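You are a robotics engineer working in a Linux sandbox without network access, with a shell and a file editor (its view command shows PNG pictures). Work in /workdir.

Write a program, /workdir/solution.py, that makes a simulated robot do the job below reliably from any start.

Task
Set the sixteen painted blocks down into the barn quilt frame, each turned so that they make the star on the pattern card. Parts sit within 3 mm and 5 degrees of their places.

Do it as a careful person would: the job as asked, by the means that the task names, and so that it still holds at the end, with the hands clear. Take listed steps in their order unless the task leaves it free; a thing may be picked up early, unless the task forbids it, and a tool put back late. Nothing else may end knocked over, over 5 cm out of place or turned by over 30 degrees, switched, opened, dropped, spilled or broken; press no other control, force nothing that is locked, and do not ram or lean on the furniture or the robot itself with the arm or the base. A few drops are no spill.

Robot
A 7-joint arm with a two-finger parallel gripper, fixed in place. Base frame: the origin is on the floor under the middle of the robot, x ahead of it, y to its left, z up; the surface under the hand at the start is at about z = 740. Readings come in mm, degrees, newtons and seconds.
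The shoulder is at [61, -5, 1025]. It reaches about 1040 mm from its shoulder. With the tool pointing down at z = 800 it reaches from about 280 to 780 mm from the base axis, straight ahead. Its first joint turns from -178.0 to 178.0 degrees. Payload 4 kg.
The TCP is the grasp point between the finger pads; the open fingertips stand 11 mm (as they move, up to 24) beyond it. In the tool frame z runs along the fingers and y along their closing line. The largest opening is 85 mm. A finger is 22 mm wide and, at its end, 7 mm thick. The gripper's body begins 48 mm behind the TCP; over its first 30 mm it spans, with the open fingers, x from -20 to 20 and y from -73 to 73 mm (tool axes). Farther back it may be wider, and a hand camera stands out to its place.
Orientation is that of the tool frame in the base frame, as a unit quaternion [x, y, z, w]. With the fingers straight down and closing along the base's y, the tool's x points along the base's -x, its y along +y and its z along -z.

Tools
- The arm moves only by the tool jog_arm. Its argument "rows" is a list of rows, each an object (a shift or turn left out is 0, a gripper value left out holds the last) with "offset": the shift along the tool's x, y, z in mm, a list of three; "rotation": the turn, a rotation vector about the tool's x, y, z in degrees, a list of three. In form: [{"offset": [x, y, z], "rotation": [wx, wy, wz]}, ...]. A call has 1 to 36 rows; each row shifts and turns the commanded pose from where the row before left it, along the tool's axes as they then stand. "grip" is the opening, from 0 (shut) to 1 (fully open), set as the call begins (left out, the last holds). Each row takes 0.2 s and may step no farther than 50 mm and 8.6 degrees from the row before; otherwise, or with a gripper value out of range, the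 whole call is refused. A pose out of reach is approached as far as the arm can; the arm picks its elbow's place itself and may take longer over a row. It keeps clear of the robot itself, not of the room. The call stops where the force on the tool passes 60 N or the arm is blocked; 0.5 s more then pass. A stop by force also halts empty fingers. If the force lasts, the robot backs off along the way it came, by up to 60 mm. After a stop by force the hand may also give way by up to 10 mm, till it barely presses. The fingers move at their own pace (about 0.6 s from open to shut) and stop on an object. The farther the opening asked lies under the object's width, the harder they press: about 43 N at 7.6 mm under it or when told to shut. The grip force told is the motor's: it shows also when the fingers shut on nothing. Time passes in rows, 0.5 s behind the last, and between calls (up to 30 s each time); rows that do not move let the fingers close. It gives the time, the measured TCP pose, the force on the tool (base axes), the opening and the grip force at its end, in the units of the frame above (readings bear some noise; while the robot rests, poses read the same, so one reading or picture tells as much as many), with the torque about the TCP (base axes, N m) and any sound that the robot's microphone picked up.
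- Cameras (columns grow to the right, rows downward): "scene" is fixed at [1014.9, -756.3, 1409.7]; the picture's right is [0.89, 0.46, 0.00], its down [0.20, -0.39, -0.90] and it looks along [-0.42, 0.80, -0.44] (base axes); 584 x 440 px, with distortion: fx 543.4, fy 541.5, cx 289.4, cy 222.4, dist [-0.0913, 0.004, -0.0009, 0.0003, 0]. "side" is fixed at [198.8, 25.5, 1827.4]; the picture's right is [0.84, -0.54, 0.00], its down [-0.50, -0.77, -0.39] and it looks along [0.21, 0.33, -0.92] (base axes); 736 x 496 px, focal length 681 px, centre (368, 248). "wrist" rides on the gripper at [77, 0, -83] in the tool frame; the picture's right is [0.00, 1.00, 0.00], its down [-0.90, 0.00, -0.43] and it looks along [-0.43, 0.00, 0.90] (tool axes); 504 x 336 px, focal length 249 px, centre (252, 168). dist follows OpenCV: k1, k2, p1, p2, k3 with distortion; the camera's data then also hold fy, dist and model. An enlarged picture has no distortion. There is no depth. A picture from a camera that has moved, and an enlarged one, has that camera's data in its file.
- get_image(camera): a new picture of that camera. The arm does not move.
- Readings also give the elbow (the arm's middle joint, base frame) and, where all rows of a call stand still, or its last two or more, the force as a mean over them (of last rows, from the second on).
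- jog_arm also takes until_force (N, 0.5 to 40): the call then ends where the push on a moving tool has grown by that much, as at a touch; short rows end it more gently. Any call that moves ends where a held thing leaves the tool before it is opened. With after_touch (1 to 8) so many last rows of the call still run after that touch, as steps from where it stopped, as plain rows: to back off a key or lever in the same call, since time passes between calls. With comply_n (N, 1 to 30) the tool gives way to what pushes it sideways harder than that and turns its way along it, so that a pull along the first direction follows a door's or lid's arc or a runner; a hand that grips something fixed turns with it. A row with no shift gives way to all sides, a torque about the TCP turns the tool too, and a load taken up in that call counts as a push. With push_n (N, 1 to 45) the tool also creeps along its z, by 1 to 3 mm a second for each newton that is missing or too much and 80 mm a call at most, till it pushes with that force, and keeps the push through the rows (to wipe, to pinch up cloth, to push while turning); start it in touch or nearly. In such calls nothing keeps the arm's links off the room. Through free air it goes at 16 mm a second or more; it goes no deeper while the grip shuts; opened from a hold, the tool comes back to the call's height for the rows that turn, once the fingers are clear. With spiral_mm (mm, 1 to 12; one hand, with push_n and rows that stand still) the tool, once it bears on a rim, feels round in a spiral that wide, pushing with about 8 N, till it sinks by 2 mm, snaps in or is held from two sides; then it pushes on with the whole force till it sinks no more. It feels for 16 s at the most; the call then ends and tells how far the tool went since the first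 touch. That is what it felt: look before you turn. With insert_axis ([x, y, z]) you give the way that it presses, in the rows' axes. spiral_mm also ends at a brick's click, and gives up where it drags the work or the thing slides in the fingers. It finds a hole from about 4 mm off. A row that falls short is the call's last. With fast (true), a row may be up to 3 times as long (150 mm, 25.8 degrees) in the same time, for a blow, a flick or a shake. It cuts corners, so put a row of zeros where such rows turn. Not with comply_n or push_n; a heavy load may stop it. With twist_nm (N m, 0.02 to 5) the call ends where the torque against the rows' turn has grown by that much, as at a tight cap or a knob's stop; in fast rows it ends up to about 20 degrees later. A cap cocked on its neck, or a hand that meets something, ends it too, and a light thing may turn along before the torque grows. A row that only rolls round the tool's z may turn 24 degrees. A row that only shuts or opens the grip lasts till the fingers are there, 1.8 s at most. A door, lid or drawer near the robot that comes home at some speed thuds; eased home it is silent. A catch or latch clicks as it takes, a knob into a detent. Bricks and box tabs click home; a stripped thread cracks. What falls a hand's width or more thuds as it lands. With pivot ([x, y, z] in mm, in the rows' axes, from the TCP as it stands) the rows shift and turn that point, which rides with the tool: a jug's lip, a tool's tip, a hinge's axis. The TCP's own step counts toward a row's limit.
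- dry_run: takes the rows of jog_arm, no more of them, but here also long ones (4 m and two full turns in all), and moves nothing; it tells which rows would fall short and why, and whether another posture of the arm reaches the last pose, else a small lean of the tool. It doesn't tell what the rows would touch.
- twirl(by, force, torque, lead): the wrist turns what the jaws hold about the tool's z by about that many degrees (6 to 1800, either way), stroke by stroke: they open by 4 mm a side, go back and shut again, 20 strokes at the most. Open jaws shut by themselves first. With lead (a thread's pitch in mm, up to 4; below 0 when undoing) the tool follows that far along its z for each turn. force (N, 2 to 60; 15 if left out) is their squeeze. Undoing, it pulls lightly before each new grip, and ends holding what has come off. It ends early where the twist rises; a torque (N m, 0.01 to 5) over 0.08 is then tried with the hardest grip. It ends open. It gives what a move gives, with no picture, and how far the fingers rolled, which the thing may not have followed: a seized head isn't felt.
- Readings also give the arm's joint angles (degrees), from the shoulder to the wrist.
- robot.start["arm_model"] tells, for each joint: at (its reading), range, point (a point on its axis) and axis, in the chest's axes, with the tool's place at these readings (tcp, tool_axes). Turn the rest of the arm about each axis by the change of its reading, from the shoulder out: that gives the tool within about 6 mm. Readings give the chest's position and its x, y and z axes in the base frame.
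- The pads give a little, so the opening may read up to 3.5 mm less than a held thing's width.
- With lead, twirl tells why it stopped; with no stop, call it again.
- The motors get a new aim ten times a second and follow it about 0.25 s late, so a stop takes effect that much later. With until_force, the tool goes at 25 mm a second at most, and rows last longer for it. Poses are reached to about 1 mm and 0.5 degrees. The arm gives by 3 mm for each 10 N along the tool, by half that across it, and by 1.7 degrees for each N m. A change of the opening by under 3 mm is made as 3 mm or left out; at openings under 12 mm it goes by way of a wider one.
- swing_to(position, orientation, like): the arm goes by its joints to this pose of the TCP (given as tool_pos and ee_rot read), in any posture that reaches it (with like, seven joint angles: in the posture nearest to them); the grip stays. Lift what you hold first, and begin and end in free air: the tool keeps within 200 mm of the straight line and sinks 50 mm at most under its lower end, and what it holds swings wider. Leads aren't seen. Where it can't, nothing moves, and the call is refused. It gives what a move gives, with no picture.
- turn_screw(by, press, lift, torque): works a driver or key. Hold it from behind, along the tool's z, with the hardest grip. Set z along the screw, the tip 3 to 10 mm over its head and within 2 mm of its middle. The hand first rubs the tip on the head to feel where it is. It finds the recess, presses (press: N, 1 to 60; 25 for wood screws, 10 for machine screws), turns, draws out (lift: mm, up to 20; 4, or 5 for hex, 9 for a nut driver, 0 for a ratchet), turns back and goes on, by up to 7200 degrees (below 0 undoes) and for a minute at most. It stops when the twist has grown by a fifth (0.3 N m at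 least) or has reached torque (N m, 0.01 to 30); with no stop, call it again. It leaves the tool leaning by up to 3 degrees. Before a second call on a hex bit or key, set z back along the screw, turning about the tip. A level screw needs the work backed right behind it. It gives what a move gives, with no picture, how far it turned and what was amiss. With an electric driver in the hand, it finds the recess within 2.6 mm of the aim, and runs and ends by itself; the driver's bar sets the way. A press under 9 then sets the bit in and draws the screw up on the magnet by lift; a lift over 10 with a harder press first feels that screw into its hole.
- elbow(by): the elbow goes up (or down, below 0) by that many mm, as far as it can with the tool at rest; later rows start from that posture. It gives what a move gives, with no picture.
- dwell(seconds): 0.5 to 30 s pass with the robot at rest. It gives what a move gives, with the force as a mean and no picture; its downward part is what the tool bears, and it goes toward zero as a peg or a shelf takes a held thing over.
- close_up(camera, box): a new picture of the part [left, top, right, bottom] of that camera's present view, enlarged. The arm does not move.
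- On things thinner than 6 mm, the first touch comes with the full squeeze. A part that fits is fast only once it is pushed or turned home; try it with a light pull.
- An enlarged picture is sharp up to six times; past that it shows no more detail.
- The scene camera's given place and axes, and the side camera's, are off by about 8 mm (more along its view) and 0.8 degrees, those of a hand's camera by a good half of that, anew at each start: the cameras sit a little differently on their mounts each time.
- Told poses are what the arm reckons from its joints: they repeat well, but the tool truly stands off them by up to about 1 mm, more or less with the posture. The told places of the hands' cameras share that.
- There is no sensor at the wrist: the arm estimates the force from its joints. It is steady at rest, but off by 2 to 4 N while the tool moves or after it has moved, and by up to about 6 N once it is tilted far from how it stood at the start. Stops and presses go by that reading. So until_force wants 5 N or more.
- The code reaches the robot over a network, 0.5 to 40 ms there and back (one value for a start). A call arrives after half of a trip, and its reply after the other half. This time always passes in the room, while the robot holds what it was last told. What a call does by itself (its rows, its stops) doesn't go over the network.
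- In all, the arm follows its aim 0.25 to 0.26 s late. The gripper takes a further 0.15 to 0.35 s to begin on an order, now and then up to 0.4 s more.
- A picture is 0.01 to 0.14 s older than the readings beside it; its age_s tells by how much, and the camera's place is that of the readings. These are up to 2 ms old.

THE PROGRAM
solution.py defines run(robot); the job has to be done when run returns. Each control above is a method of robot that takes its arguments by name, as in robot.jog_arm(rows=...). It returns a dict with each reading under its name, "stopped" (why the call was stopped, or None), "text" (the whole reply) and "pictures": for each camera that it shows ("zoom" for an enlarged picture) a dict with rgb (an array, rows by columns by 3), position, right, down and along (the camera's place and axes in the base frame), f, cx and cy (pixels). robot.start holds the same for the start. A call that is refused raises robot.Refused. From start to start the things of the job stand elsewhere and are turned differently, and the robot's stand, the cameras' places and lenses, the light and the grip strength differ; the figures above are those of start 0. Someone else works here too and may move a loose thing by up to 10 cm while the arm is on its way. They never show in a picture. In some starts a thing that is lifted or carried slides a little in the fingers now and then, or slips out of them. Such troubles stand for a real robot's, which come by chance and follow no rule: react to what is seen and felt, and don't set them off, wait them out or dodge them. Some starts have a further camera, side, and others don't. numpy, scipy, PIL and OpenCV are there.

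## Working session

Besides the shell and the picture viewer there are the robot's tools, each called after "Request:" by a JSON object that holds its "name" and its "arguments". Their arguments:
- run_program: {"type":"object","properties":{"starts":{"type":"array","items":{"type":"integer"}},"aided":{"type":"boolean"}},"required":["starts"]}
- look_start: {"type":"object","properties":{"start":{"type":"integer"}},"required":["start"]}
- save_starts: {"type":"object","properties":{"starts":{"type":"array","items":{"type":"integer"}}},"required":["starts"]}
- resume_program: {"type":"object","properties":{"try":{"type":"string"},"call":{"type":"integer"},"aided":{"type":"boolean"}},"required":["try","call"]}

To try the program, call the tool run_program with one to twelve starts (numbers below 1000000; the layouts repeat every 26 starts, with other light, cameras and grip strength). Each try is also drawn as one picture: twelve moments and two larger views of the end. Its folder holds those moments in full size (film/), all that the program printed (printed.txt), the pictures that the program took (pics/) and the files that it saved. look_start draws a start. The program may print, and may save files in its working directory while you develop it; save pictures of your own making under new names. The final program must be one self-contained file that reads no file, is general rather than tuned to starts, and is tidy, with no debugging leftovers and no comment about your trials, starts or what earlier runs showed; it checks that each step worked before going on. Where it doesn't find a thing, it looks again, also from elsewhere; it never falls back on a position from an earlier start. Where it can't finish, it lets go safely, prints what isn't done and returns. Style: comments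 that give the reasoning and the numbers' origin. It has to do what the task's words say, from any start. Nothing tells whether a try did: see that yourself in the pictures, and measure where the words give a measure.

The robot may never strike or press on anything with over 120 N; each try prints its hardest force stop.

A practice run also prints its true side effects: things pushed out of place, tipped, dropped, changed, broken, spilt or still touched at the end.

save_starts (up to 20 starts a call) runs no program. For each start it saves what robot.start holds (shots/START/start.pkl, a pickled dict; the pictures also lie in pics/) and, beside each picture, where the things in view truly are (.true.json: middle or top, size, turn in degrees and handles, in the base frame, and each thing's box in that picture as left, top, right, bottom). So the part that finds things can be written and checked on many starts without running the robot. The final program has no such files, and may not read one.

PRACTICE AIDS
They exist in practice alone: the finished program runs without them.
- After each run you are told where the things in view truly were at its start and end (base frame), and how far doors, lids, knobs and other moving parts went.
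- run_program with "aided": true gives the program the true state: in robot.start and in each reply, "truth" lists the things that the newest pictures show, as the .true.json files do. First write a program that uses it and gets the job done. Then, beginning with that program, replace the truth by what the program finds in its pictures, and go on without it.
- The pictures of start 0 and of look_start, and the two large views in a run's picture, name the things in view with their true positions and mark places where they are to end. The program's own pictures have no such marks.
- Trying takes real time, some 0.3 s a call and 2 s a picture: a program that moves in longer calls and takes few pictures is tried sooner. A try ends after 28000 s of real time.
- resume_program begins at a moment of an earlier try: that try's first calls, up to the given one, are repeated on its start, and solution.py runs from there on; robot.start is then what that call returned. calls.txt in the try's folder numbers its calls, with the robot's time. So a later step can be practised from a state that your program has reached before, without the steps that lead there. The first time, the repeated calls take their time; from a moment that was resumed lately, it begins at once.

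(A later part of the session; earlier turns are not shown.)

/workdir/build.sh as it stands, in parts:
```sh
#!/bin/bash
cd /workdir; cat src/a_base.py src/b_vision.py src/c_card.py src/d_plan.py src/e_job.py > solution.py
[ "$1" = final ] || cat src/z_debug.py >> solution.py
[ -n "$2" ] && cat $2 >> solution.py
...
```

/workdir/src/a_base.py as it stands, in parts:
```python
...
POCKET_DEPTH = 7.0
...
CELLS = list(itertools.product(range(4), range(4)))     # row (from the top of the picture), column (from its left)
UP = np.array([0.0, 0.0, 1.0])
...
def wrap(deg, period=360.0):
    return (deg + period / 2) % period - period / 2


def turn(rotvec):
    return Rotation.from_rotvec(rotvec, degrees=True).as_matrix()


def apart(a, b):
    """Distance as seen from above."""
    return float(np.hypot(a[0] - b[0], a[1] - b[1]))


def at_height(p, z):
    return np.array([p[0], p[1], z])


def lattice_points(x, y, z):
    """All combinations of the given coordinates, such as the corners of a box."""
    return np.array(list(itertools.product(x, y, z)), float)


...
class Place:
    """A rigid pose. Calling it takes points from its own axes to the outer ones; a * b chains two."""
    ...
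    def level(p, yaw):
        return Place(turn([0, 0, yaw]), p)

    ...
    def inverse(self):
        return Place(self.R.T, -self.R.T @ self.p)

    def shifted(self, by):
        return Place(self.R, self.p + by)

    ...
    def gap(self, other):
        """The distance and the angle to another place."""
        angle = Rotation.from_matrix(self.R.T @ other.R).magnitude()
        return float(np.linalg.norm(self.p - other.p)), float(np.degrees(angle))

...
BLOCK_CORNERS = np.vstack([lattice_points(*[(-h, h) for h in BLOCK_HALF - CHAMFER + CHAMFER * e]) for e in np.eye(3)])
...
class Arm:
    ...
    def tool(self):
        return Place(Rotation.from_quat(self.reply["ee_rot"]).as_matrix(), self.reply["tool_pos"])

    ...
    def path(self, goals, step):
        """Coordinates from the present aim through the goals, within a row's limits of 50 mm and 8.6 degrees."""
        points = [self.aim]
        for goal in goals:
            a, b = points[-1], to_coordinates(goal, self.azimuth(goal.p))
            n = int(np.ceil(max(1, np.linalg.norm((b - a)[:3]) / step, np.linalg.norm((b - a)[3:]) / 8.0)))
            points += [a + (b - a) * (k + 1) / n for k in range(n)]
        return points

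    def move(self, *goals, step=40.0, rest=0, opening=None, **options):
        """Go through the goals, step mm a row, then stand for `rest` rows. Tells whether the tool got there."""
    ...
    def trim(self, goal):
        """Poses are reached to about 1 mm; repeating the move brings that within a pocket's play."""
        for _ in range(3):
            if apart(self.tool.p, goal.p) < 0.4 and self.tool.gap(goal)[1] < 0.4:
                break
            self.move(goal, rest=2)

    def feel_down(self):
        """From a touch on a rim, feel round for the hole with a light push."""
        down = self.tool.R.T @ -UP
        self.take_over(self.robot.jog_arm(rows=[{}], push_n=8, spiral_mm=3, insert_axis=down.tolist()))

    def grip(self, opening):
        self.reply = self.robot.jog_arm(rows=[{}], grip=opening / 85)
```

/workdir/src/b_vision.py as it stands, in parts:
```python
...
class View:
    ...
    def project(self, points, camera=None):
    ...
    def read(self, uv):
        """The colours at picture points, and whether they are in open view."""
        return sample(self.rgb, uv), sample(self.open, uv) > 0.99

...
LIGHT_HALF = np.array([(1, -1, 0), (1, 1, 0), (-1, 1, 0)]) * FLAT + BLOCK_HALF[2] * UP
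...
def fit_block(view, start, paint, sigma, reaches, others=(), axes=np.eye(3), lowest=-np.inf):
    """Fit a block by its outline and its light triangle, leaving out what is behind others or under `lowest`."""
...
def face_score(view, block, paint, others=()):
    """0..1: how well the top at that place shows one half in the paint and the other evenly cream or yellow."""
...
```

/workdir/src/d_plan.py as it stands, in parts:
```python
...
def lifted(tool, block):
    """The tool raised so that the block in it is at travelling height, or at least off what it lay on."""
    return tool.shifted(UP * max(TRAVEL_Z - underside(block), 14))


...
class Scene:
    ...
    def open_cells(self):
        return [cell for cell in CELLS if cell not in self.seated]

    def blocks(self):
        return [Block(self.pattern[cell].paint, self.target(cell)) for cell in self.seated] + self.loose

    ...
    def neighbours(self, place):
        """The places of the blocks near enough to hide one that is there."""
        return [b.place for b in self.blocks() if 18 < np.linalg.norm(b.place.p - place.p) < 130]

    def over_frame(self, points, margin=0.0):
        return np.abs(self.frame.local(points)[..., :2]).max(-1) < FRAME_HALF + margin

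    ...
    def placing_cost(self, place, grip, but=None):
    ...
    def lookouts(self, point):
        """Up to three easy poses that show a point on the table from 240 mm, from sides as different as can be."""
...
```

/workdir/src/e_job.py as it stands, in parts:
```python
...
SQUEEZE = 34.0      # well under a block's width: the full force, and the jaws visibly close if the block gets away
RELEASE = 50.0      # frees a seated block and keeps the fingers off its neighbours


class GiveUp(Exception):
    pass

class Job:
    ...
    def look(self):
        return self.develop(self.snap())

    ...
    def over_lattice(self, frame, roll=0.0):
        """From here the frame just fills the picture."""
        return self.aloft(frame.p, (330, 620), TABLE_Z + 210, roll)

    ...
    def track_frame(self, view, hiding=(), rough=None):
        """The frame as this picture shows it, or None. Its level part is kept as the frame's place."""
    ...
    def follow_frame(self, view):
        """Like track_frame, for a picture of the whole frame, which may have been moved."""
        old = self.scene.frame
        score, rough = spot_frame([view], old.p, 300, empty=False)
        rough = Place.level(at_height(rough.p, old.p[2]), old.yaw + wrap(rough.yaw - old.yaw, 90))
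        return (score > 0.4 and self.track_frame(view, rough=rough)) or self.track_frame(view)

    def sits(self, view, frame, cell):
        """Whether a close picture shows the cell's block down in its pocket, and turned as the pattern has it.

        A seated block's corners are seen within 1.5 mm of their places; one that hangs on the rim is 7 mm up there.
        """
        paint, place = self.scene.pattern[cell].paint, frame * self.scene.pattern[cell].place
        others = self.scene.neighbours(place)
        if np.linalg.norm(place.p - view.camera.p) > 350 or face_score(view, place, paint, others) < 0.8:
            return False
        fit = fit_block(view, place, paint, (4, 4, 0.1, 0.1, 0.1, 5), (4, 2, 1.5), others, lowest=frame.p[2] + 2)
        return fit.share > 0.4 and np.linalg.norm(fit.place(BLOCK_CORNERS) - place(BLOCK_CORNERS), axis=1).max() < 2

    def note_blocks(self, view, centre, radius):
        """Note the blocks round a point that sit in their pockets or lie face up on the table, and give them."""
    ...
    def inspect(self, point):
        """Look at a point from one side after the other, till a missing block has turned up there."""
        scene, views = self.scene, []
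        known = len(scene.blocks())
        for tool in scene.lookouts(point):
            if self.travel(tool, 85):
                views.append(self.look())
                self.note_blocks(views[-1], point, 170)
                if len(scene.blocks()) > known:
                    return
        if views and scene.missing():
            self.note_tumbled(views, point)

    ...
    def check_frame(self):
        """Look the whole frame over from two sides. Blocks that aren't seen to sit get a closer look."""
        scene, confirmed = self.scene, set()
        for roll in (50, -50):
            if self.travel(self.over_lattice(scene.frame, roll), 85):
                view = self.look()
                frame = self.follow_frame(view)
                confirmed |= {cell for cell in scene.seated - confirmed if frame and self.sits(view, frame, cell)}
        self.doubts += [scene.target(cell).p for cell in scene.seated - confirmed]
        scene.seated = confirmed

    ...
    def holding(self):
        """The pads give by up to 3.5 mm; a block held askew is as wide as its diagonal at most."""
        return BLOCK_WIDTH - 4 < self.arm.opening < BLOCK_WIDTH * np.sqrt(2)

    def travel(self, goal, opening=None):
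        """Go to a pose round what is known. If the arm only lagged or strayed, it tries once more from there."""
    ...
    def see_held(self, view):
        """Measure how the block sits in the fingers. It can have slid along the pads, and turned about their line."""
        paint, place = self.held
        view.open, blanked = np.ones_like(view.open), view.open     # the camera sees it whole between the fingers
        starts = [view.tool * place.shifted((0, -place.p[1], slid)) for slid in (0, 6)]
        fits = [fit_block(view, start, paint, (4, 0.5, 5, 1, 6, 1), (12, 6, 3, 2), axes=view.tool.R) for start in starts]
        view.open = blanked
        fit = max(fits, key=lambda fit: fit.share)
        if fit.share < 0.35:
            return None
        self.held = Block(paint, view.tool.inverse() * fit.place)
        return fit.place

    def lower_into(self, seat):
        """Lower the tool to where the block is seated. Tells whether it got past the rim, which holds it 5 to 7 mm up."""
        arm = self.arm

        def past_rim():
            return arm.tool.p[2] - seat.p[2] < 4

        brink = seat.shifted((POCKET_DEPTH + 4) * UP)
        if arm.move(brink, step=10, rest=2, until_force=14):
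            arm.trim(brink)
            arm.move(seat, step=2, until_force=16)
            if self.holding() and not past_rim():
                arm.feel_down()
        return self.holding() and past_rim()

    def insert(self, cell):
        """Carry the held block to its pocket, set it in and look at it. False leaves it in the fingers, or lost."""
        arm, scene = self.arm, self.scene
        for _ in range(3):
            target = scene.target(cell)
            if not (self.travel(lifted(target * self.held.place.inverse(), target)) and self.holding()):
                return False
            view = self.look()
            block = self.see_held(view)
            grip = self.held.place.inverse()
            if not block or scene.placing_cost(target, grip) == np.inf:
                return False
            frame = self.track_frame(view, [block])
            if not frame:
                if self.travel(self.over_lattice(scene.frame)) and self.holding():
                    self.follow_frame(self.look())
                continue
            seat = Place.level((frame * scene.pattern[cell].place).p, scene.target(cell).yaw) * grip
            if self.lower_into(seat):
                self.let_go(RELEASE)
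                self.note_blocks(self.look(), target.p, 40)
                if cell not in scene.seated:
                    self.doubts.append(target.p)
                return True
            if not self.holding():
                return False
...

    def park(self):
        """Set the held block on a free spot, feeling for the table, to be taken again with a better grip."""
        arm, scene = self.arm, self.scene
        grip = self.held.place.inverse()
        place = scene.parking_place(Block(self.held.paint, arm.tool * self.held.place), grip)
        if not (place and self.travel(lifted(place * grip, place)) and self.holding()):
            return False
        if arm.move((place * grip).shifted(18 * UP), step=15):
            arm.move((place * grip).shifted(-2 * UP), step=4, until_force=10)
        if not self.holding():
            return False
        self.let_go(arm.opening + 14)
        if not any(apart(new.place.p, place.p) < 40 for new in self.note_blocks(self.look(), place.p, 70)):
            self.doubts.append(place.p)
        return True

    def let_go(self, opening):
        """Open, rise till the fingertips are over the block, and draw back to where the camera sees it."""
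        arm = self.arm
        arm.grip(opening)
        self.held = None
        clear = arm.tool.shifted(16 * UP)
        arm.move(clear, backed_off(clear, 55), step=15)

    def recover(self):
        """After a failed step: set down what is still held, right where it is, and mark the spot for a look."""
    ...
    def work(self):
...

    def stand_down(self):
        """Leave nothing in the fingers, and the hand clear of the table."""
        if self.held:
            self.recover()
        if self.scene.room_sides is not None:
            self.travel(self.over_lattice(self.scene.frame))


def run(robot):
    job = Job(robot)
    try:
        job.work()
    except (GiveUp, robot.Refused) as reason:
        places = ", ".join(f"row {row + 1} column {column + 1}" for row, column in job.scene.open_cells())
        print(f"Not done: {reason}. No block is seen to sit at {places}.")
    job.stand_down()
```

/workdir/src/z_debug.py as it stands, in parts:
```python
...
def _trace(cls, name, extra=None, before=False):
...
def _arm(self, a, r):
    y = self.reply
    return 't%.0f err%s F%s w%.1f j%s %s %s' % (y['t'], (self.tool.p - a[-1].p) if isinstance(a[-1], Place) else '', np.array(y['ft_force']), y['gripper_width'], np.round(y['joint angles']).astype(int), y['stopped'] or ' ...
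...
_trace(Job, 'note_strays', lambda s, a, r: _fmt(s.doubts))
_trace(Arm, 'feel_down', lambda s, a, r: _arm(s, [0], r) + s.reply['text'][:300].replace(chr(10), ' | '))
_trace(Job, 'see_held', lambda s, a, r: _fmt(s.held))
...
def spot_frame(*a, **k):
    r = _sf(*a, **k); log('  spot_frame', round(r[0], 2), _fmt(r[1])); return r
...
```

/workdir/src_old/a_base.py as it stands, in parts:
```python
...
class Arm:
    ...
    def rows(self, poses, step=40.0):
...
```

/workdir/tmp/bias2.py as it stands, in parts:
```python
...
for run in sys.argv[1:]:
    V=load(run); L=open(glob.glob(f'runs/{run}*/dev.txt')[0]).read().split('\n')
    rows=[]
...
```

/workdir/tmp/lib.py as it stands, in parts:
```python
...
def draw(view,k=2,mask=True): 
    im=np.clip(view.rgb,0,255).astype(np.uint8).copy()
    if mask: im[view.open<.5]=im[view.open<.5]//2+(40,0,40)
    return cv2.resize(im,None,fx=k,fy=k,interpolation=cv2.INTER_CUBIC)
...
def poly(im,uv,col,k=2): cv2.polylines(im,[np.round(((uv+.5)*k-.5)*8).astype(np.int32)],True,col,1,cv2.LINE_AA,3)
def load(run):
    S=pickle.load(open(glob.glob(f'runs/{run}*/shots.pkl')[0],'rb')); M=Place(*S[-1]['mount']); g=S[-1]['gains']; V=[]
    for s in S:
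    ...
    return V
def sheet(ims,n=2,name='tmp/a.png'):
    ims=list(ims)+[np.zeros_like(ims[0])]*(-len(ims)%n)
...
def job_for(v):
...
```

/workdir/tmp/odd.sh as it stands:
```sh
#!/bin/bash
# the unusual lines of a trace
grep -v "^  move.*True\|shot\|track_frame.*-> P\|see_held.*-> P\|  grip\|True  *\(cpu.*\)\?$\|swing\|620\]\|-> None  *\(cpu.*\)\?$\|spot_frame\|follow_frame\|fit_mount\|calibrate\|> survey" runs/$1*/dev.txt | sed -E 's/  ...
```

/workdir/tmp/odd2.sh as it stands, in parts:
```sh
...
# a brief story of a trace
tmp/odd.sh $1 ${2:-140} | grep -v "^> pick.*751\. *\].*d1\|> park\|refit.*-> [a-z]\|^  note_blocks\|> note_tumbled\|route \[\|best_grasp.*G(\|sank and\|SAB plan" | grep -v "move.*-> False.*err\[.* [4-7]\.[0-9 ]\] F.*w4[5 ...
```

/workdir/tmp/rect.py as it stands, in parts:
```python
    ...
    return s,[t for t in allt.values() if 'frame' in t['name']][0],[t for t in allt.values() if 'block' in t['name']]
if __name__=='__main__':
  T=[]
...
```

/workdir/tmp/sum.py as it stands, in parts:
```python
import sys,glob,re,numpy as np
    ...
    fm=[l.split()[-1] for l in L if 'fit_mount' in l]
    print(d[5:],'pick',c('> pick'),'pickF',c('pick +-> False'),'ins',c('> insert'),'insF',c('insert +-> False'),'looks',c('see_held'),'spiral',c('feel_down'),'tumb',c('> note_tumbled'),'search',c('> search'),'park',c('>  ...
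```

```bash
cd /workdir && python - <<'E'
p='src/a_base.py'; s=open(p).read()
s=s.replace('''            n = int(np.ceil(max(1, np.linalg.norm((b - a)[:3]) / step, np.linalg.norm((b - a)[3:]) / 8.0)))
''','''            degrees = abs(b[3] - a[3]) + np.linalg.norm(b[4:] - a[4:])
            n = int(np.ceil(max(1, np.linalg.norm(b[:3] - a[:3]) / step, degrees / 8.4)))
''')
a=s.index("    def feel_down(self):"); b=s.index("    def grip(self, opening):")
s=s[:a]+s[b:]
open(p,'w').write(s)

p='src/e_job.py'; s=open(p).read()
s=s.replace('''RELEASE = 50.0      # frees a seated block and keeps the fingers off its neighbours
''','''RELEASE = 50.0      # frees a seated block and keeps the fingers off its neighbours
# Where a pocket is tried, one after the other: towards the camera's side of the hand, and across. The chamfers guide a
# block in from about 1 mm off. Blur trims a held block's outline, so that it seems 0.5 mm too far from that side.
PROBES = np.array([(0, 0, 0), (-0.7, 0, 0), (1, 0, 0), (0, 1.2, 0), (0, -1.2, 0), (-1.5, 0, 0)]) - (0.5, 0, 0)
''')
old=s[s.index("    def lower_into(self, seat):"):s.index("    def park(self):")]
new='''    def lower_into(self, seat):
        """Lower the tool to where the block is seated. Tells whether it got past the rim, which holds it 5 to 7 mm up.

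        It never feels sideways while it presses, as that would drag the frame.
        """
        arm = self.arm
        brink = seat.shifted((POCKET_DEPTH + 4) * UP)
        if arm.move(brink, step=10, rest=2, until_force=14):
            arm.trim(brink)
            arm.move(seat, step=2, until_force=16)
        return self.holding() and arm.tool.p[2] - seat.p[2] < 4

    def insert(self, cell):
        """Carry the held block to its pocket, set it in and look at it. False leaves it in the fingers, or lost."""
        arm, scene = self.arm, self.scene
        for probe in PROBES:
            target = scene.target(cell)
            if not (self.travel(lifted(target * self.held.place.inverse(), target)) and self.holding()):
                return False
            view = self.look()
            block = self.see_held(view)
            grip = self.held.place.inverse()
            if not block or scene.placing_cost(target, grip) == np.inf:
                return False
            frame = self.track_frame(view, [block])
            if not frame:
                self.refind_frame()
                continue
            seat = Place.level((frame * scene.pattern[cell].place).p, scene.target(cell).yaw) * grip
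            if self.lower_into(seat.shifted(turn([0, 0, seat.yaw]) @ probe)):
                self.let_go(RELEASE)
                self.note_blocks(self.look(), target.p, 40)
                if cell not in scene.seated:
                    self.doubts.append(target.p)
                return True
            if not self.holding():
                return False
            arm.move(lifted(seat, target), step=10)
            if arm.tool.p[2] - seat.p[2] > 12:
                break
        self.doubts.append(scene.target(cell).p)    # something may lie in the way
        return False

'''
s=s.replace(old,new); open(p,'w').write(s)
E
grep -n "follow_frame" src/e_job.py
```

```text
137:    def follow_frame(self, view):
251:                frame = self.follow_frame(view)
```

```bash
cd /workdir && python - <<'E'
p='src/e_job.py'; s=open(p).read()
def rep(a,b,new):
    global s
    i=s.index(a); j=s.index(b,i); s=s[:i]+new+s[j:]
rep("    def lower_into(self, seat):","    def insert(self, cell):",'''    def lower_into(self, seat):
        """Lower the tool to where the block is seated, or to a touch. Gives the height that is left.

        It never feels sideways while it presses, as that would drag the frame.
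        """
        arm = self.arm
        brink = seat.shifted((POCKET_DEPTH + 4) * UP)
        if arm.move(brink, step=10, rest=2, until_force=14):
            arm.trim(brink)
            arm.move(seat, step=2, until_force=16)
        return arm.tool.p[2] - seat.p[2]

''')
rep("            if not frame:\n                self.refind_frame()","    def park(self):",'''            if not frame:
                self.follow_frame()
                continue
            seat = Place.level((frame * scene.pattern[cell].place).p, scene.target(cell).yaw) * grip
            left = self.lower_into(seat.shifted(turn([0, 0, seat.yaw]) @ probe))
            if not self.holding():
                return False
            if left < 4:        # the rim would hold it 5 to 7 mm up
                self.let_go(RELEASE)
                self.note_blocks(self.look(), target.p, 40)
                if cell not in scene.seated:
                    self.doubts.append(target.p)
                return True
            arm.move(lifted(seat, target), step=10)
            if left > 10:       # something lies in the way
                break
        self.follow_frame()
        self.doubts.append(scene.target(cell).p)
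        return False

''')
rep("    def follow_frame(self, view):","    def sits(self",'''    def follow_frame(self, roll=0.0):
        """Look at the whole frame, which may have been moved. Gives the view and what track_frame makes of it."""
        old = self.scene.frame
        self.travel(self.over_lattice(old, roll), None if self.held else 85)
        view = self.look()
        score, rough = spot_frame([view], old.p, 300, empty=False)
        rough = Place.level(at_height(rough.p, old.p[2]), old.yaw + wrap(rough.yaw - old.yaw, 90))
        return view, (score > 0.4 and self.track_frame(view, rough=rough)) or self.track_frame(view)

''')
rep("            if self.travel(self.over_lattice(scene.frame, roll), 85):","        self.doubts += [scene.target",'''            view, frame = self.follow_frame(roll)
            confirmed |= {cell for cell in scene.seated - confirmed if frame and self.sits(view, frame, cell)}
''')
s=s.replace('''        known = len(scene.blocks())
        for tool in scene.lookouts(point):''','''        known = len(scene.blocks())
        if scene.over_frame(point):
            self.follow_frame()
        for tool in scene.lookouts(point):''')
rep("        starts = [view.tool * place.shifted","        view.open = blanked",'''        starts = [view.tool * place.shifted((0, -place.p[1], slid)) for slid in (0, 5, 10)]
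        fits = [fit_block(view, start, paint, (4, 0.5, 5, 1, 6, 1), (12, 6, 3, 2), axes=view.tool.R) for start in starts]
''')
s=s[:s.index("    def stand_down(self):")]+'''    def stand_down(self):
        """Leave nothing in the fingers, and the hand clear of the table."""
        if self.held:
            self.recover()
        if self.scene.room_sides is not None:
            self.travel(self.over_lattice(self.scene.frame))


def run(robot):
    job = Job(robot)
    try:
        job.work()
    except (GiveUp, robot.Refused) as reason:
        places = ", ".join(f"row {row + 1} column {column + 1}" for row, column in job.scene.open_cells())
        print(f"Stopped: {reason}. Pockets not seen to hold their block: {places or 'none'}.")
    finally:
        job.stand_down()
'''
open(p,'w').write(s)
p='src/z_debug.py'; s=open(p).read()
s=s.replace("_trace(Arm, 'feel_down', lambda s, a, r: _arm(s, [0], r) + s.reply['text'][:300].replace(chr(10), ' | '))","_trace(Job, 'lower_into')")
open(p,'w').write(s)
p='tmp/sum.py'; s=open(p).read()
s=s.replace("'spiral',c('feel_down')","'rim',c(r'lower_into.*-> ([4-9]|\\d\\d)\\.')")
open(p,'w').write(s)
p='tmp/odd.sh'; s=open(p).read()
s=s.replace('grep -v "^  move.*True\\|shot','grep -v "^  move.*True\\|lower_into.*-> -\\?[0-3]\\.\\|shot')
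open(p,'w').write(s)
E
./build.sh dev
```

```text
1568 solution.py
```

Request:
{"name": "run_program", "arguments": {"starts": [12,15,17,18,19,20]}}

```text
start 12: the program ran to its end; ended at 399 s after 275 calls; force stops 0; side effects: none; picture: runs/014_start12/film.png
truly, at the start (base frame, mm): barn quilt frame middle [515.0, 10.0, 750.0], turned -90.0 degrees; quilt block middle [490.0, -388.0, 751.0], turned -20.0 degrees; quilt block middle [402.0, -195.0, 751.0], turned -65.0 degrees; quilt block middle [380.0, 398.0, 751.0], turned 37.0 degrees; quilt block middle [329.0, -147.0, 751.0], turned -172.0 degrees; quilt block middle [659.0, 376.0, 751.0], turned -158.0 degrees; quilt block middle [466.0, 200.0, 751.0], turned -2.0 degrees; quilt block middle [598.0, -187.0, 751.0], turned 66.0 degrees; quilt block middle [646.0, 270.0, 751.0], turned -1.0 degrees; quilt block middle [669.0, -316.0, 751.0], turned 159.0 degrees; quilt block middle [470.0, -278.0, 751.0], turned 48.0 degrees; quilt block middle [499.0, -186.0, 751.0], turned -96.0 degrees; quilt block middle [542.0, 210.0, 751.0], turned -76.0 degrees; quilt block middle [773.0, 291.0, 751.0], turned 5.0 degrees; quilt block middle [539.0, 293.0, 751.0], turned -155.0 degrees; quilt block middle [581.0, 399.0, 751.0], turned 171.0 degrees
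truly, at the end (base frame, mm): barn quilt frame middle [515.0, 10.0, 750.0], turned -90.0 degrees; quilt block middle [485.0, -20.0, 765.0], turned -90.0 degrees; quilt block middle [545.0, -20.0, 765.0], turned 0.0 degrees; quilt block middle [546.0, 40.0, 765.0], turned 90.0 degrees; quilt block middle [485.0, 40.0, 765.0], turned 180.0 degrees; quilt block middle [485.0, 100.0, 765.0], turned 180.0 degrees; quilt block middle [425.0, 40.0, 765.0], turned 0.0 degrees; quilt block middle [485.0, -80.0, 765.0], turned 90.0 degrees; quilt block middle [545.0, -80.0, 765.0], turned 0.0 degrees; quilt block middle [605.0, -20.0, 765.0], turned 180.0 degrees; quilt block middle [606.0, 39.0, 765.0], turned 90.0 degrees; quilt block middle [425.0, -19.0, 765.0], turned -90.0 degrees; quilt block middle [545.0, 100.0, 765.0], turned -90.0 degrees; quilt block middle [605.0, 100.0, 765.0], turned 0.0 degrees; quilt block middle [425.0, -80.0, 765.0], turned 180.0 degrees; quilt block middle [605.0, -81.0, 765.0], turned -90.0 degrees
seated 16 loose 0 t 399.2 shots 61

start 15: the program ran to its end; ended at 502 s after 344 calls; force stops 0; side effects: none; picture: runs/014_start15/film.png
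truly, at the start (base frame, mm): barn quilt frame middle [481.0, 345.0, 750.0], turned -47.0 degrees; quilt block middle [635.0, 127.0, 751.0], turned -30.0 degrees; quilt block middle [583.0, 47.0, 751.0], turned 98.0 degrees; quilt block middle [207.0, 373.0, 751.0], turned 23.0 degrees; quilt block middle [514.0, 108.0, 751.0], turned 125.0 degrees; quilt block middle [130.0, 540.0, 751.0], turned 141.0 degrees; quilt block middle [175.0, 474.0, 751.0], turned -103.0 degrees; quilt block middle [846.0, 201.0, 751.0], turned -142.0 degrees; quilt block middle [379.0, 560.0, 751.0], turned 114.0 degrees; quilt block middle [740.0, 172.0, 751.0], turned -45.0 degrees; quilt block middle [687.0, 37.0, 751.0], turned 166.0 degrees; quilt block middle [715.0, 256.0, 751.0], turned 115.0 degrees; quilt block middle [301.0, 496.0, 751.0], turned -34.0 degrees; quilt block middle [434.0, 688.0, 751.0], turned 84.0 degrees; quilt block middle [199.0, 579.0, 751.0], turned 7.0 degrees; quilt block middle [253.0, 672.0, 751.0], turned -149.0 degrees
truly, at the end (base frame, mm): barn quilt frame middle [481.0, 345.0, 750.0], turned -47.0 degrees; quilt block middle [439.0, 347.0, 765.0], turned -137.0 degrees; quilt block middle [523.0, 343.0, 765.0], turned 43.0 degrees; quilt block middle [479.0, 302.0, 765.0], turned -47.0 degrees; quilt block middle [484.0, 387.0, 765.0], turned 133.0 degrees; quilt block middle [399.0, 390.0, 765.0], turned -137.0 degrees; quilt block middle [568.0, 383.0, 765.0], turned -137.0 degrees; quilt block middle [395.0, 306.0, 765.0], turned 43.0 degrees; quilt block middle [527.0, 427.0, 765.0], turned 132.0 degrees; quilt block middle [435.0, 261.0, 765.0], turned -47.0 degrees; quilt block middle [520.0, 258.0, 765.0], turned 133.0 degrees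; quilt block middle [564.0, 299.0, 765.0], turned 42.0 degrees; quilt block middle [442.0, 431.0, 765.0], turned -47.0 degrees; quilt block middle [354.0, 349.0, 765.0], turned 133.0 degrees; quilt block middle [486.0, 472.0, 765.0], turned 43.0 degrees; quilt block middle [476.0, 217.0, 765.0], turned -137.0 degrees
seated 16 loose 0 t 501.8 shots 74

start 17: the program ran to its end; ended at 414 s after 267 calls; force stops 0; side effects: none; picture: runs/014_start17/film.png
truly, at the start (base frame, mm): barn quilt frame middle [445.0, 302.0, 750.0], turned -45.0 degrees; quilt block middle [274.0, 192.0, 751.0], turned -73.0 degrees; quilt block middle [573.0, -71.0, 751.0], turned -111.0 degrees; quilt block middle [122.0, 523.0, 751.0], turned 136.0 degrees; quilt block middle [597.0, 44.0, 751.0], turned -26.0 degrees; quilt block middle [256.0, 391.0, 751.0], turned 78.0 degrees; quilt block middle [218.0, 494.0, 751.0], turned -110.0 degrees; quilt block middle [618.0, 136.0, 751.0], turned -30.0 degrees; quilt block middle [164.0, 320.0, 751.0], turned -149.0 degrees; quilt block middle [715.0, 164.0, 751.0], turned 91.0 degrees; quilt block middle [782.0, 127.0, 751.0], turned -48.0 degrees; quilt block middle [703.0, 54.0, 751.0], turned -22.0 degrees; quilt block middle [313.0, 537.0, 751.0], turned -13.0 degrees; quilt block middle [230.0, 697.0, 751.0], turned -29.0 degrees; quilt block middle [350.0, 679.0, 751.0], turned 131.0 degrees; quilt block middle [169.0, 608.0, 751.0], turned 84.0 degrees
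truly, at the end (base frame, mm): barn quilt frame middle [445.0, 303.0, 750.0], turned -45.0 degrees; quilt block middle [445.0, 345.0, 765.0], turned 135.0 degrees; quilt block middle [487.0, 303.0, 768.0], turned 45.0 degrees; quilt block middle [402.0, 303.0, 765.0], turned -135.0 degrees; quilt block middle [445.0, 260.0, 765.0], turned -45.0 degrees; quilt block middle [360.0, 260.0, 765.0], turned 45.0 degrees; quilt block middle [359.0, 345.0, 765.0], turned -135.0 degrees; quilt block middle [530.0, 260.0, 765.0], turned 45.0 degrees; quilt block middle [529.0, 345.0, 765.0], turned -135.0 degrees; quilt block middle [488.0, 386.0, 765.0], turned 135.0 degrees; quilt block middle [402.0, 218.0, 765.0], turned -45.0 degrees; quilt block middle [487.0, 217.0, 765.0], turned 135.0 degrees; quilt block middle [403.0, 388.0, 765.0], turned -46.0 degrees; quilt block middle [445.0, 430.0, 765.0], turned 45.0 degrees; quilt block middle [572.0, 301.0, 765.0], turned -45.0 degrees; quilt block middle [318.0, 303.0, 765.0], turned 134.0 degrees
seated 16 loose 0 t 414.0 shots 60

start 18: the program ran to its end; ended at 403 s after 273 calls; force stops 0; side effects: none; picture: runs/014_start18/film.png
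truly, at the start (base frame, mm): barn quilt frame middle [340.0, 511.0, 750.0], turned 132.0 degrees; quilt block middle [496.0, 117.0, 751.0], turned 105.0 degrees; quilt block middle [518.0, 40.0, 751.0], turned 135.0 degrees; quilt block middle [269.0, 298.0, 751.0], turned 117.0 degrees; quilt block middle [536.0, 241.0, 751.0], turned -39.0 degrees; quilt block middle [155.0, 616.0, 751.0], turned 73.0 degrees; quilt block middle [5.0, 539.0, 751.0], turned -161.0 degrees; quilt block middle [819.0, 329.0, 751.0], turned 156.0 degrees; quilt block middle [270.0, 774.0, 751.0], turned 171.0 degrees; quilt block middle [393.0, 261.0, 751.0], turned -156.0 degrees; quilt block middle [704.0, 255.0, 751.0], turned 147.0 degrees; quilt block middle [520.0, 403.0, 751.0], turned 7.0 degrees; quilt block middle [202.0, 342.0, 751.0], turned -100.0 degrees; quilt block middle [148.0, 409.0, 751.0], turned -52.0 degrees; quilt block middle [84.0, 491.0, 751.0], turned 99.0 degrees; quilt block middle [225.0, 666.0, 751.0], turned -40.0 degrees
truly, at the end (base frame, mm): barn quilt frame middle [340.0, 511.0, 750.0], turned 132.0 degrees; quilt block middle [342.0, 554.0, 765.0], turned 132.0 degrees; quilt block middle [382.0, 509.0, 765.0], turned 42.0 degrees; quilt block middle [298.0, 513.0, 765.0], turned -138.0 degrees; quilt block middle [338.0, 470.0, 765.0], turned -48.0 degrees; quilt block middle [253.0, 473.0, 765.0], turned 42.0 degrees; quilt block middle [302.0, 598.0, 765.0], turned -48.0 degrees; quilt block middle [293.0, 429.0, 765.0], turned -48.0 degrees; quilt block middle [387.0, 594.0, 765.0], turned 133.0 degrees; quilt block middle [428.0, 549.0, 765.0], turned -138.0 degrees; quilt block middle [378.0, 424.0, 765.0], turned 132.0 degrees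; quilt block middle [422.0, 464.0, 765.0], turned 42.0 degrees; quilt block middle [257.0, 558.0, 765.0], turned -138.0 degrees; quilt block middle [467.0, 505.0, 765.0], turned -48.0 degrees; quilt block middle [334.0, 384.0, 765.0], turned -138.0 degrees; quilt block middle [346.0, 639.0, 765.0], turned 42.0 degrees
seated 16 loose 0 t 403.1 shots 60

start 19: the program ran to its end; ended at 432 s after 295 calls; force stops 0; side effects: none; picture: runs/014_start19/film.png
truly, at the start (base frame, mm): barn quilt frame middle [463.0, 406.0, 750.0], turned -45.0 degrees; quilt block middle [750.0, 189.0, 751.0], turned 136.0 degrees; quilt block middle [694.0, 314.0, 751.0], turned -128.0 degrees; quilt block middle [237.0, 449.0, 751.0], turned -155.0 degrees; quilt block middle [402.0, 204.0, 751.0], turned 20.0 degrees; quilt block middle [261.0, 339.0, 751.0], turned -21.0 degrees; quilt block middle [333.0, 278.0, 751.0], turned -92.0 degrees; quilt block middle [617.0, 253.0, 751.0], turned 156.0 degrees; quilt block middle [249.0, 587.0, 751.0], turned 157.0 degrees; quilt block middle [571.0, 52.0, 751.0], turned 118.0 degrees; quilt block middle [609.0, 150.0, 751.0], turned 97.0 degrees; quilt block middle [886.0, 274.0, 751.0], turned 141.0 degrees; quilt block middle [163.0, 549.0, 751.0], turned 19.0 degrees; quilt block middle [402.0, 656.0, 751.0], turned 163.0 degrees; quilt block middle [398.0, 788.0, 751.0], turned -3.0 degrees; quilt block middle [307.0, 672.0, 751.0], turned -152.0 degrees
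truly, at the end (base frame, mm): barn quilt frame middle [463.0, 406.0, 750.0], turned -45.0 degrees; quilt block middle [463.0, 449.0, 765.0], turned 135.0 degrees; quilt block middle [463.0, 364.0, 765.0], turned -45.0 degrees; quilt block middle [420.0, 406.0, 765.0], turned -135.0 degrees; quilt block middle [505.0, 406.0, 765.0], turned 45.0 degrees; quilt block middle [421.0, 321.0, 765.0], turned -45.0 degrees; quilt block middle [548.0, 448.0, 765.0], turned -135.0 degrees; quilt block middle [506.0, 322.0, 765.0], turned 135.0 degrees; quilt block middle [378.0, 448.0, 765.0], turned -135.0 degrees; quilt block middle [379.0, 363.0, 765.0], turned 45.0 degrees; quilt block middle [506.0, 491.0, 765.0], turned 135.0 degrees; quilt block middle [421.0, 491.0, 765.0], turned -45.0 degrees; quilt block middle [548.0, 364.0, 765.0], turned 45.0 degrees; quilt block middle [463.0, 534.0, 765.0], turned 45.0 degrees; quilt block middle [464.0, 280.0, 765.0], turned -135.0 degrees; quilt block middle [336.0, 406.0, 765.0], turned 135.0 degrees
seated 16 loose 0 t 431.8 shots 64

start 20: the program ran to its end; ended at 423 s after 287 calls; force stops 0; side effects: none; picture: runs/014_start20/film.png
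truly, at the start (base frame, mm): barn quilt frame middle [448.0, 378.0, 750.0], turned -56.0 degrees; quilt block middle [601.0, 228.0, 751.0], turned 158.0 degrees; quilt block middle [526.0, 41.0, 751.0], turned 105.0 degrees; quilt block middle [388.0, 141.0, 751.0], turned 129.0 degrees; quilt block middle [442.0, 75.0, 751.0], turned -23.0 degrees; quilt block middle [318.0, 210.0, 751.0], turned -22.0 degrees; quilt block middle [81.0, 491.0, 751.0], turned -19.0 degrees; quilt block middle [707.0, 21.0, 751.0], turned 118.0 degrees; quilt block middle [235.0, 537.0, 751.0], turned -32.0 degrees; quilt block middle [681.0, 182.0, 751.0], turned 6.0 degrees; quilt block middle [784.0, 267.0, 751.0], turned -151.0 degrees; quilt block middle [592.0, 96.0, 751.0], turned 16.0 degrees; quilt block middle [474.0, 692.0, 751.0], turned 133.0 degrees; quilt block middle [355.0, 581.0, 751.0], turned -163.0 degrees; quilt block middle [173.0, 602.0, 751.0], turned 73.0 degrees; quilt block middle [284.0, 682.0, 751.0], turned -7.0 degrees
truly, at the end (base frame, mm): barn quilt frame middle [447.0, 378.0, 750.0], turned -56.0 degrees; quilt block middle [440.0, 336.0, 765.0], turned -55.0 degrees; quilt block middle [455.0, 419.0, 765.0], turned 124.0 degrees; quilt block middle [405.0, 386.0, 765.0], turned -146.0 degrees; quilt block middle [490.0, 370.0, 765.0], turned 34.0 degrees; quilt block middle [422.0, 470.0, 765.0], turned -56.0 degrees; quilt block middle [523.0, 320.0, 765.0], turned 34.0 degrees; quilt block middle [473.0, 287.0, 765.0], turned 124.0 degrees; quilt block middle [390.0, 302.0, 765.0], turned -56.0 degrees; quilt block middle [505.0, 454.0, 765.0], turned 124.0 degrees; quilt block middle [539.0, 403.0, 765.0], turned -146.0 degrees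; quilt block middle [356.0, 352.0, 765.0], turned 34.0 degrees; quilt block middle [373.0, 435.0, 765.0], turned -146.0 degrees; quilt block middle [573.0, 354.0, 765.0], turned -56.0 degrees; quilt block middle [423.0, 253.0, 765.0], turned -146.0 degrees; quilt block middle [471.0, 503.0, 765.0], turned 34.0 degrees
seated 16 loose 0 t 422.8 shots 60
```

```bash
cd /workdir && python tmp/sum.py 014 | cut -c1-200; grep -A16 "^> insert \[\[1, 2\]\]" runs/014_start17/dev.txt | sed -E 's/ j\[[^]]*\]//' | cut -c1-190; grep -h "lower_into" runs/014*/dev.txt | sed -E 's/.*-> //' | awk '{print $1}' | sort -n | tr '\n' ' '
```

```text
014_start12 pick 18 pickF 1 ins 16 insF 0 looks 16 rim 0 tumb 0 search 0 park 1 rec 1 insp 1 chk 1 follow 2 left 0 mvF 0 via 0 noroute 0 swing 0 Fmax 5 cal ['0.22'] seated 16 loose 0 t 399.2 shots 61
014_start15 pick 23 pickF 3 ins 18 insF 2 looks 17 rim 1 tumb 1 search 0 park 2 rec 5 insp 5 chk 1 follow 3 left 4 mvF 5 via 0 noroute 0 swing 0 Fmax 7 cal ['0.22'] seated 16 loose 0 t 501.8 shots 74
014_start17 pick 17 pickF 1 ins 16 insF 0 looks 16 rim 0 tumb 0 search 0 park 0 rec 1 insp 2 chk 1 follow 2 left 1 mvF 1 via 0 noroute 0 swing 1 Fmax 8 cal ['0.18'] seated 16 loose 0 t 414.0 shots 60
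014_start18 pick 17 pickF 0 ins 16 insF 0 looks 16 rim 0 tumb 0 search 0 park 1 rec 0 insp 0 chk 1 follow 2 left 0 mvF 0 via 0 noroute 0 swing 1 Fmax 6 cal ['0.19'] seated 16 loose 0 t 403.1 shots 60
014_start19 pick 19 pickF 0 ins 16 insF 1 looks 16 rim 1 tumb 0 search 0 park 3 rec 1 insp 1 chk 1 follow 3 left 1 mvF 1 via 0 noroute 0 swing 1 Fmax 7 cal ['0.23'] seated 16 loose 0 t 431.8 shots 64
014_start20 pick 17 pickF 0 ins 16 insF 0 looks 16 rim 0 tumb 0 search 0 park 1 rec 0 insp 1 chk 1 follow 2 left 0 mvF 0 via 0 noroute 0 swing 1 Fmax 5 cal ['0.18'] seated 16 loose 0 t 422.8 shots 60
> insert [[1, 2]]
  move [P([483.2 299.4 823.3] y44.8 t18.0)] -> True t152 err[ 0.  -0.5 -0.5] F[-0.8 -1.1 -0.2] w46.1   
  shot 20
  see_held [] -> P([486.7 301.8 799.8] y-135.6 t6.4) blue:P([-2.8  0.3 23.3] y-179.5 t24.4)DOWN 
  track_frame [[P([486.7 301.8 799.8] y-135.6 t6.4)]] -> P([445.  302.8 760.3] y44.6 t0.1)  
  move [P([481.8 297.4 797.6] y45.0 t24.4)] -> True t154 err[0.5 0.2 0.4] F[-0.7  0.2 -0.7] w46.1   
  move [P([481.8 297.4 797.6] y45.0 t24.4)] -> True t155 err[0.5 0.2 0.3] F[-0.8  0.2 -0.7] w46.1   
  move [P([481.8 297.4 797.6] y45.0 t24.4)] -> True t156 err[0.5 0.2 0.4] F[-0.8  0.3 -0.6] w46.1   
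  move [P([481.8 297.4 797.6] y45.0 t24.4)] -> True t157 err[-0.   0.2 -0.7] F[-1.   0.4 -0.9] w46.1   
  move [P([481.8 297.4 786.6] y45.0 t24.4)] -> True t159 err[0.3 0.3 3.9] F[-3.9 -1.2  6.6] w46.1   
  lower_into [P([481.8 297.4 786.6] y45.0 t24.4)] -> 3.9  
  grip [50.0] -> None t161 err F[0.  0.1 0.3] w49.9   
  move [P([465.8 281.5 856.4] y45.2 t24.8)] -> True t162 err[-0.1 -0.6  0.5] F[-0.4  0.  -0.5] w49.9   
  shot 21
  track_frame [[P([487.4 302.5 764.1] y-135.4 t0.0)]] -> P([444.9 302.5 760. ] y44.7 t0.0)  
  note_blocks [[487.1 302.6 764.1], 40] -> [blue:P([487.3 302.2 764.1] y-135.3 t0.0)]  
  insert  -> True  
-0.5 -0.3 -0.2 -0.1 -0.1 -0.1 -0.1 -0.0 -0.0 0.0 0.0 0.0 0.0 0.0 0.1 0.1 0.1 0.2 0.2 0.2 0.2 0.2 0.2 0.2 0.2 0.3 0.3 0.3 0.3 0.3 0.3 0.3 0.3 0.3 0.3 0.3 0.4 0.4 0.4 0.4 0.4 0.4 0.4 0.4 0.4 0.4 0.4 0.4 0.4 0.4 0.5 0.5 0.5 0.5 0.5 0.5 0.5 0.5 0.5 0.5 0.5 0.5 0.5 0.5 0.5 0.5 0.5 0.5 0.6 0.6 0.6 0.6 0.6 0.6 0.6 0.6 0.6 0.6 0.7 0.7 0.7 0.7 0.7 0.7 0.7 0.7 0.8 0.8 0.8 0.9 0.9 1.1 1.4 1.6 3.9 5.4 12.1 
```

```bash
cd /workdir && cat > tmp/t1.py <<'E'
import sys; sys.path.insert(0,'tmp')
exec(open('tmp/lib.py').read())
V=load('014_start17'); ims=[]
for k in (20,21,58,59):
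    v=V[k]; j=job_for(v); cell=(1,2); t=j.scene.target(cell); fr=j.track_frame(v,[t]); t=fr*j.scene.pattern[cell].place
    if k==20: j.held=v.held; t=j.see_held(v)
    K=6; im=draw(v,K,False); uv=v.project(t(BLOCK_CORNERS)); 
    poly(im,cv2.convexHull(uv.astype(np.float32))[:,0],(255,0,255),K); poly(im,v.project(t(LIGHT_HALF)),(0,255,0),K)
    c=(uv.mean(0)*K).astype(int); r=int(np.ptp(uv,axis=0).max()*K*.75); im=np.pad(im,((600,600),(600,600),(0,0)))[c[1]+600-r:c[1]+600+r,c[0]+600-r:c[0]+600+r]
    ims.append(cv2.resize(im,(480,480),interpolation=cv2.INTER_AREA))
sheet(ims,2)
E
python tmp/t1.py
```

```text
(no output)
```

View /workdir/tmp/a.png

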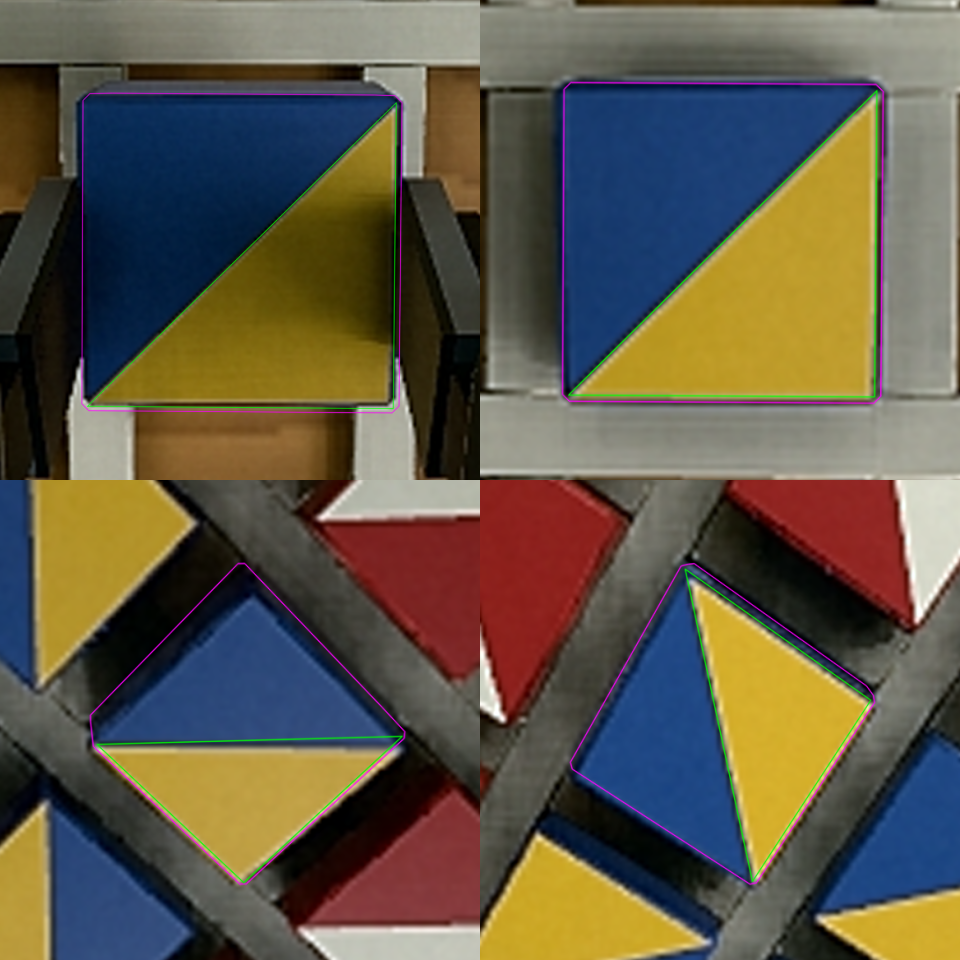

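```bash
cd /workdir && cat > tmp/t2.py <<'E'
import sys,re; sys.path.insert(0,'tmp')
exec(open('tmp/lib.py').read())
from multiprocessing import Pool
TOP=lattice_points((-23,23),(-23,23),(11,))
def stat(j,v,fr,cell,sig=(0.5,0.5,4,6,6,1)):
    paint,place=j.scene.pattern[cell].paint,fr*j.scene.pattern[cell].place
    others=j.scene.neighbours(place); d=v.camera.p-place.p
    if np.linalg.norm(d)>350 or face_score(v,place,paint,others)<0.8: return None
    f=fit_block(v,place,paint,sig,(4,2,1.5),others,lowest=fr.p[2]+2)
    up=(f.place(TOP)-place(TOP))[:,2]
    return np.linalg.norm(d),np.degrees(np.arctan2(np.hypot(*d[:2]),d[2]-11)),f.share,up.mean(),up.max(),f.place.gap(place)[1],np.abs((f.place.p-place.p)[:2]).max()
def one(run):
    V=load(run); L=open(glob.glob(f'runs/{run}*/dev.txt')[0]).read().split('\n'); rows=[]
    for i,l in enumerate(L):
        if l.startswith('> insert'):
            e=next(k for k in range(i,len(L)) if L[k].startswith('  insert'))
            if 'True' not in L[e]: continue
            k=[int(x.split()[1]) for x in L[i:e] if x.startswith('  shot')][-1]; cell=tuple(int(x) for x in re.findall(r'\d',l))
            v=V[k]; j=job_for(v); fr=j.track_frame(v,[j.scene.target(cell)]); r=fr and stat(j,v,fr,cell)
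            if r: rows.append((0,run=='014_start17' and cell==(1,2),*r))
    for v in V[-2:]:
        j=job_for(v); fr=j.track_frame(v)
        for cell in CELLS:
            r=fr and stat(j,v,fr,cell)
            if r: rows.append((1,run=='014_start17' and cell==(1,2),*r))
    return rows
if __name__=='__main__':
    runs=[d[5:] for d in sorted(glob.glob('runs/01[14]_*'))]
    R=np.array(sum(Pool(4).map(one,runs),[]))
    print('kind bad | dist obliq share meanup maxup angle xy'); print(R[R[:,1]==1])
    for kind in (0,1):
      for lo,hi in ((0,12),(12,22),(22,50)):
        G=R[(R[:,0]==kind)&(R[:,1]==0)&(R[:,3]>=lo)&(R[:,3]<hi)]
        if len(G): print(kind,lo,len(G),'mean',G[:,4:].mean(0),'sd',G[:,4:].std(0),'max',G[:,4:].max(0),'minshare %.2f'%G[:,4].min())
    for run,cell,p in (('012_start4',None,(471,411)),('012_start6',None,(410,283))):
        V=load(run); L=open(f'runs/{run}/dev.txt').read().split('\n'); i=L.index('SAB rim')
        for k in [int(x.split()[1]) for x in L[i:] if x.startswith('  shot')][1:5]:
            v=V[k]; j=job_for(v); cell=min(CELLS,key=lambda c: apart(j.scene.target(c).p,p)); fr=j.track_frame(v,[j.scene.target(cell)]); print(run,k,fr and stat(j,v,fr,cell) and np.array(stat(j,v,fr,cell)))
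E
nproc; OMP_NUM_THREADS=1 python tmp/t2.py
```

```text
2
kind bad | dist obliq share meanup maxup angle xy
[[  0.     1.   203.85   0.32   0.65   3.4    4.56   2.05   0.17]
 [  1.     1.   285.75  17.53   0.6    3.04   6.4    7.43   0.24]
 [  1.     1.   275.51   7.45   0.79   2.85   6.13   6.62   0.14]]
0 0 14 mean [0.73 0.92 2.67 3.4  0.39] sd [0.05 0.95 1.36 1.18 0.23] max [0.85 2.74 5.52 5.48 0.9 ] minshare 0.65
0 12 8 mean [0.72 0.44 1.58 2.21 0.37] sd [0.06 0.38 0.56 1.02 0.16] max [0.82 1.11 2.42 3.89 0.53] minshare 0.66
0 22 134 mean [0.71 0.21 0.91 1.39 0.28] sd [0.07 0.51 0.65 0.74 0.15] max [0.88 1.31 3.16 4.57 0.78] minshare 0.54
1 0 53 mean [0.67 1.9  3.22 2.64 0.35] sd [0.06 1.39 1.41 1.28 0.16] max [0.82 5.02 6.28 5.54 0.77] minshare 0.56
1 12 79 mean [0.73 0.93 2.   2.19 0.32] sd [0.08 0.82 1.13 1.19 0.14] max [0.92 2.88 4.52 5.06 0.61] minshare 0.60
1 22 166 mean [0.76 0.26 1.03 1.55 0.25] sd [0.11 0.63 0.9  1.11 0.15] max [0.96 2.35 4.31 6.17 0.72] minshare 0.51
012_start4 29 None
012_start4 30 None
012_start4 31 None
012_start4 32 None
012_start6 45 None
012_start6 46 None
012_start6 47 None
012_start6 48 None
```

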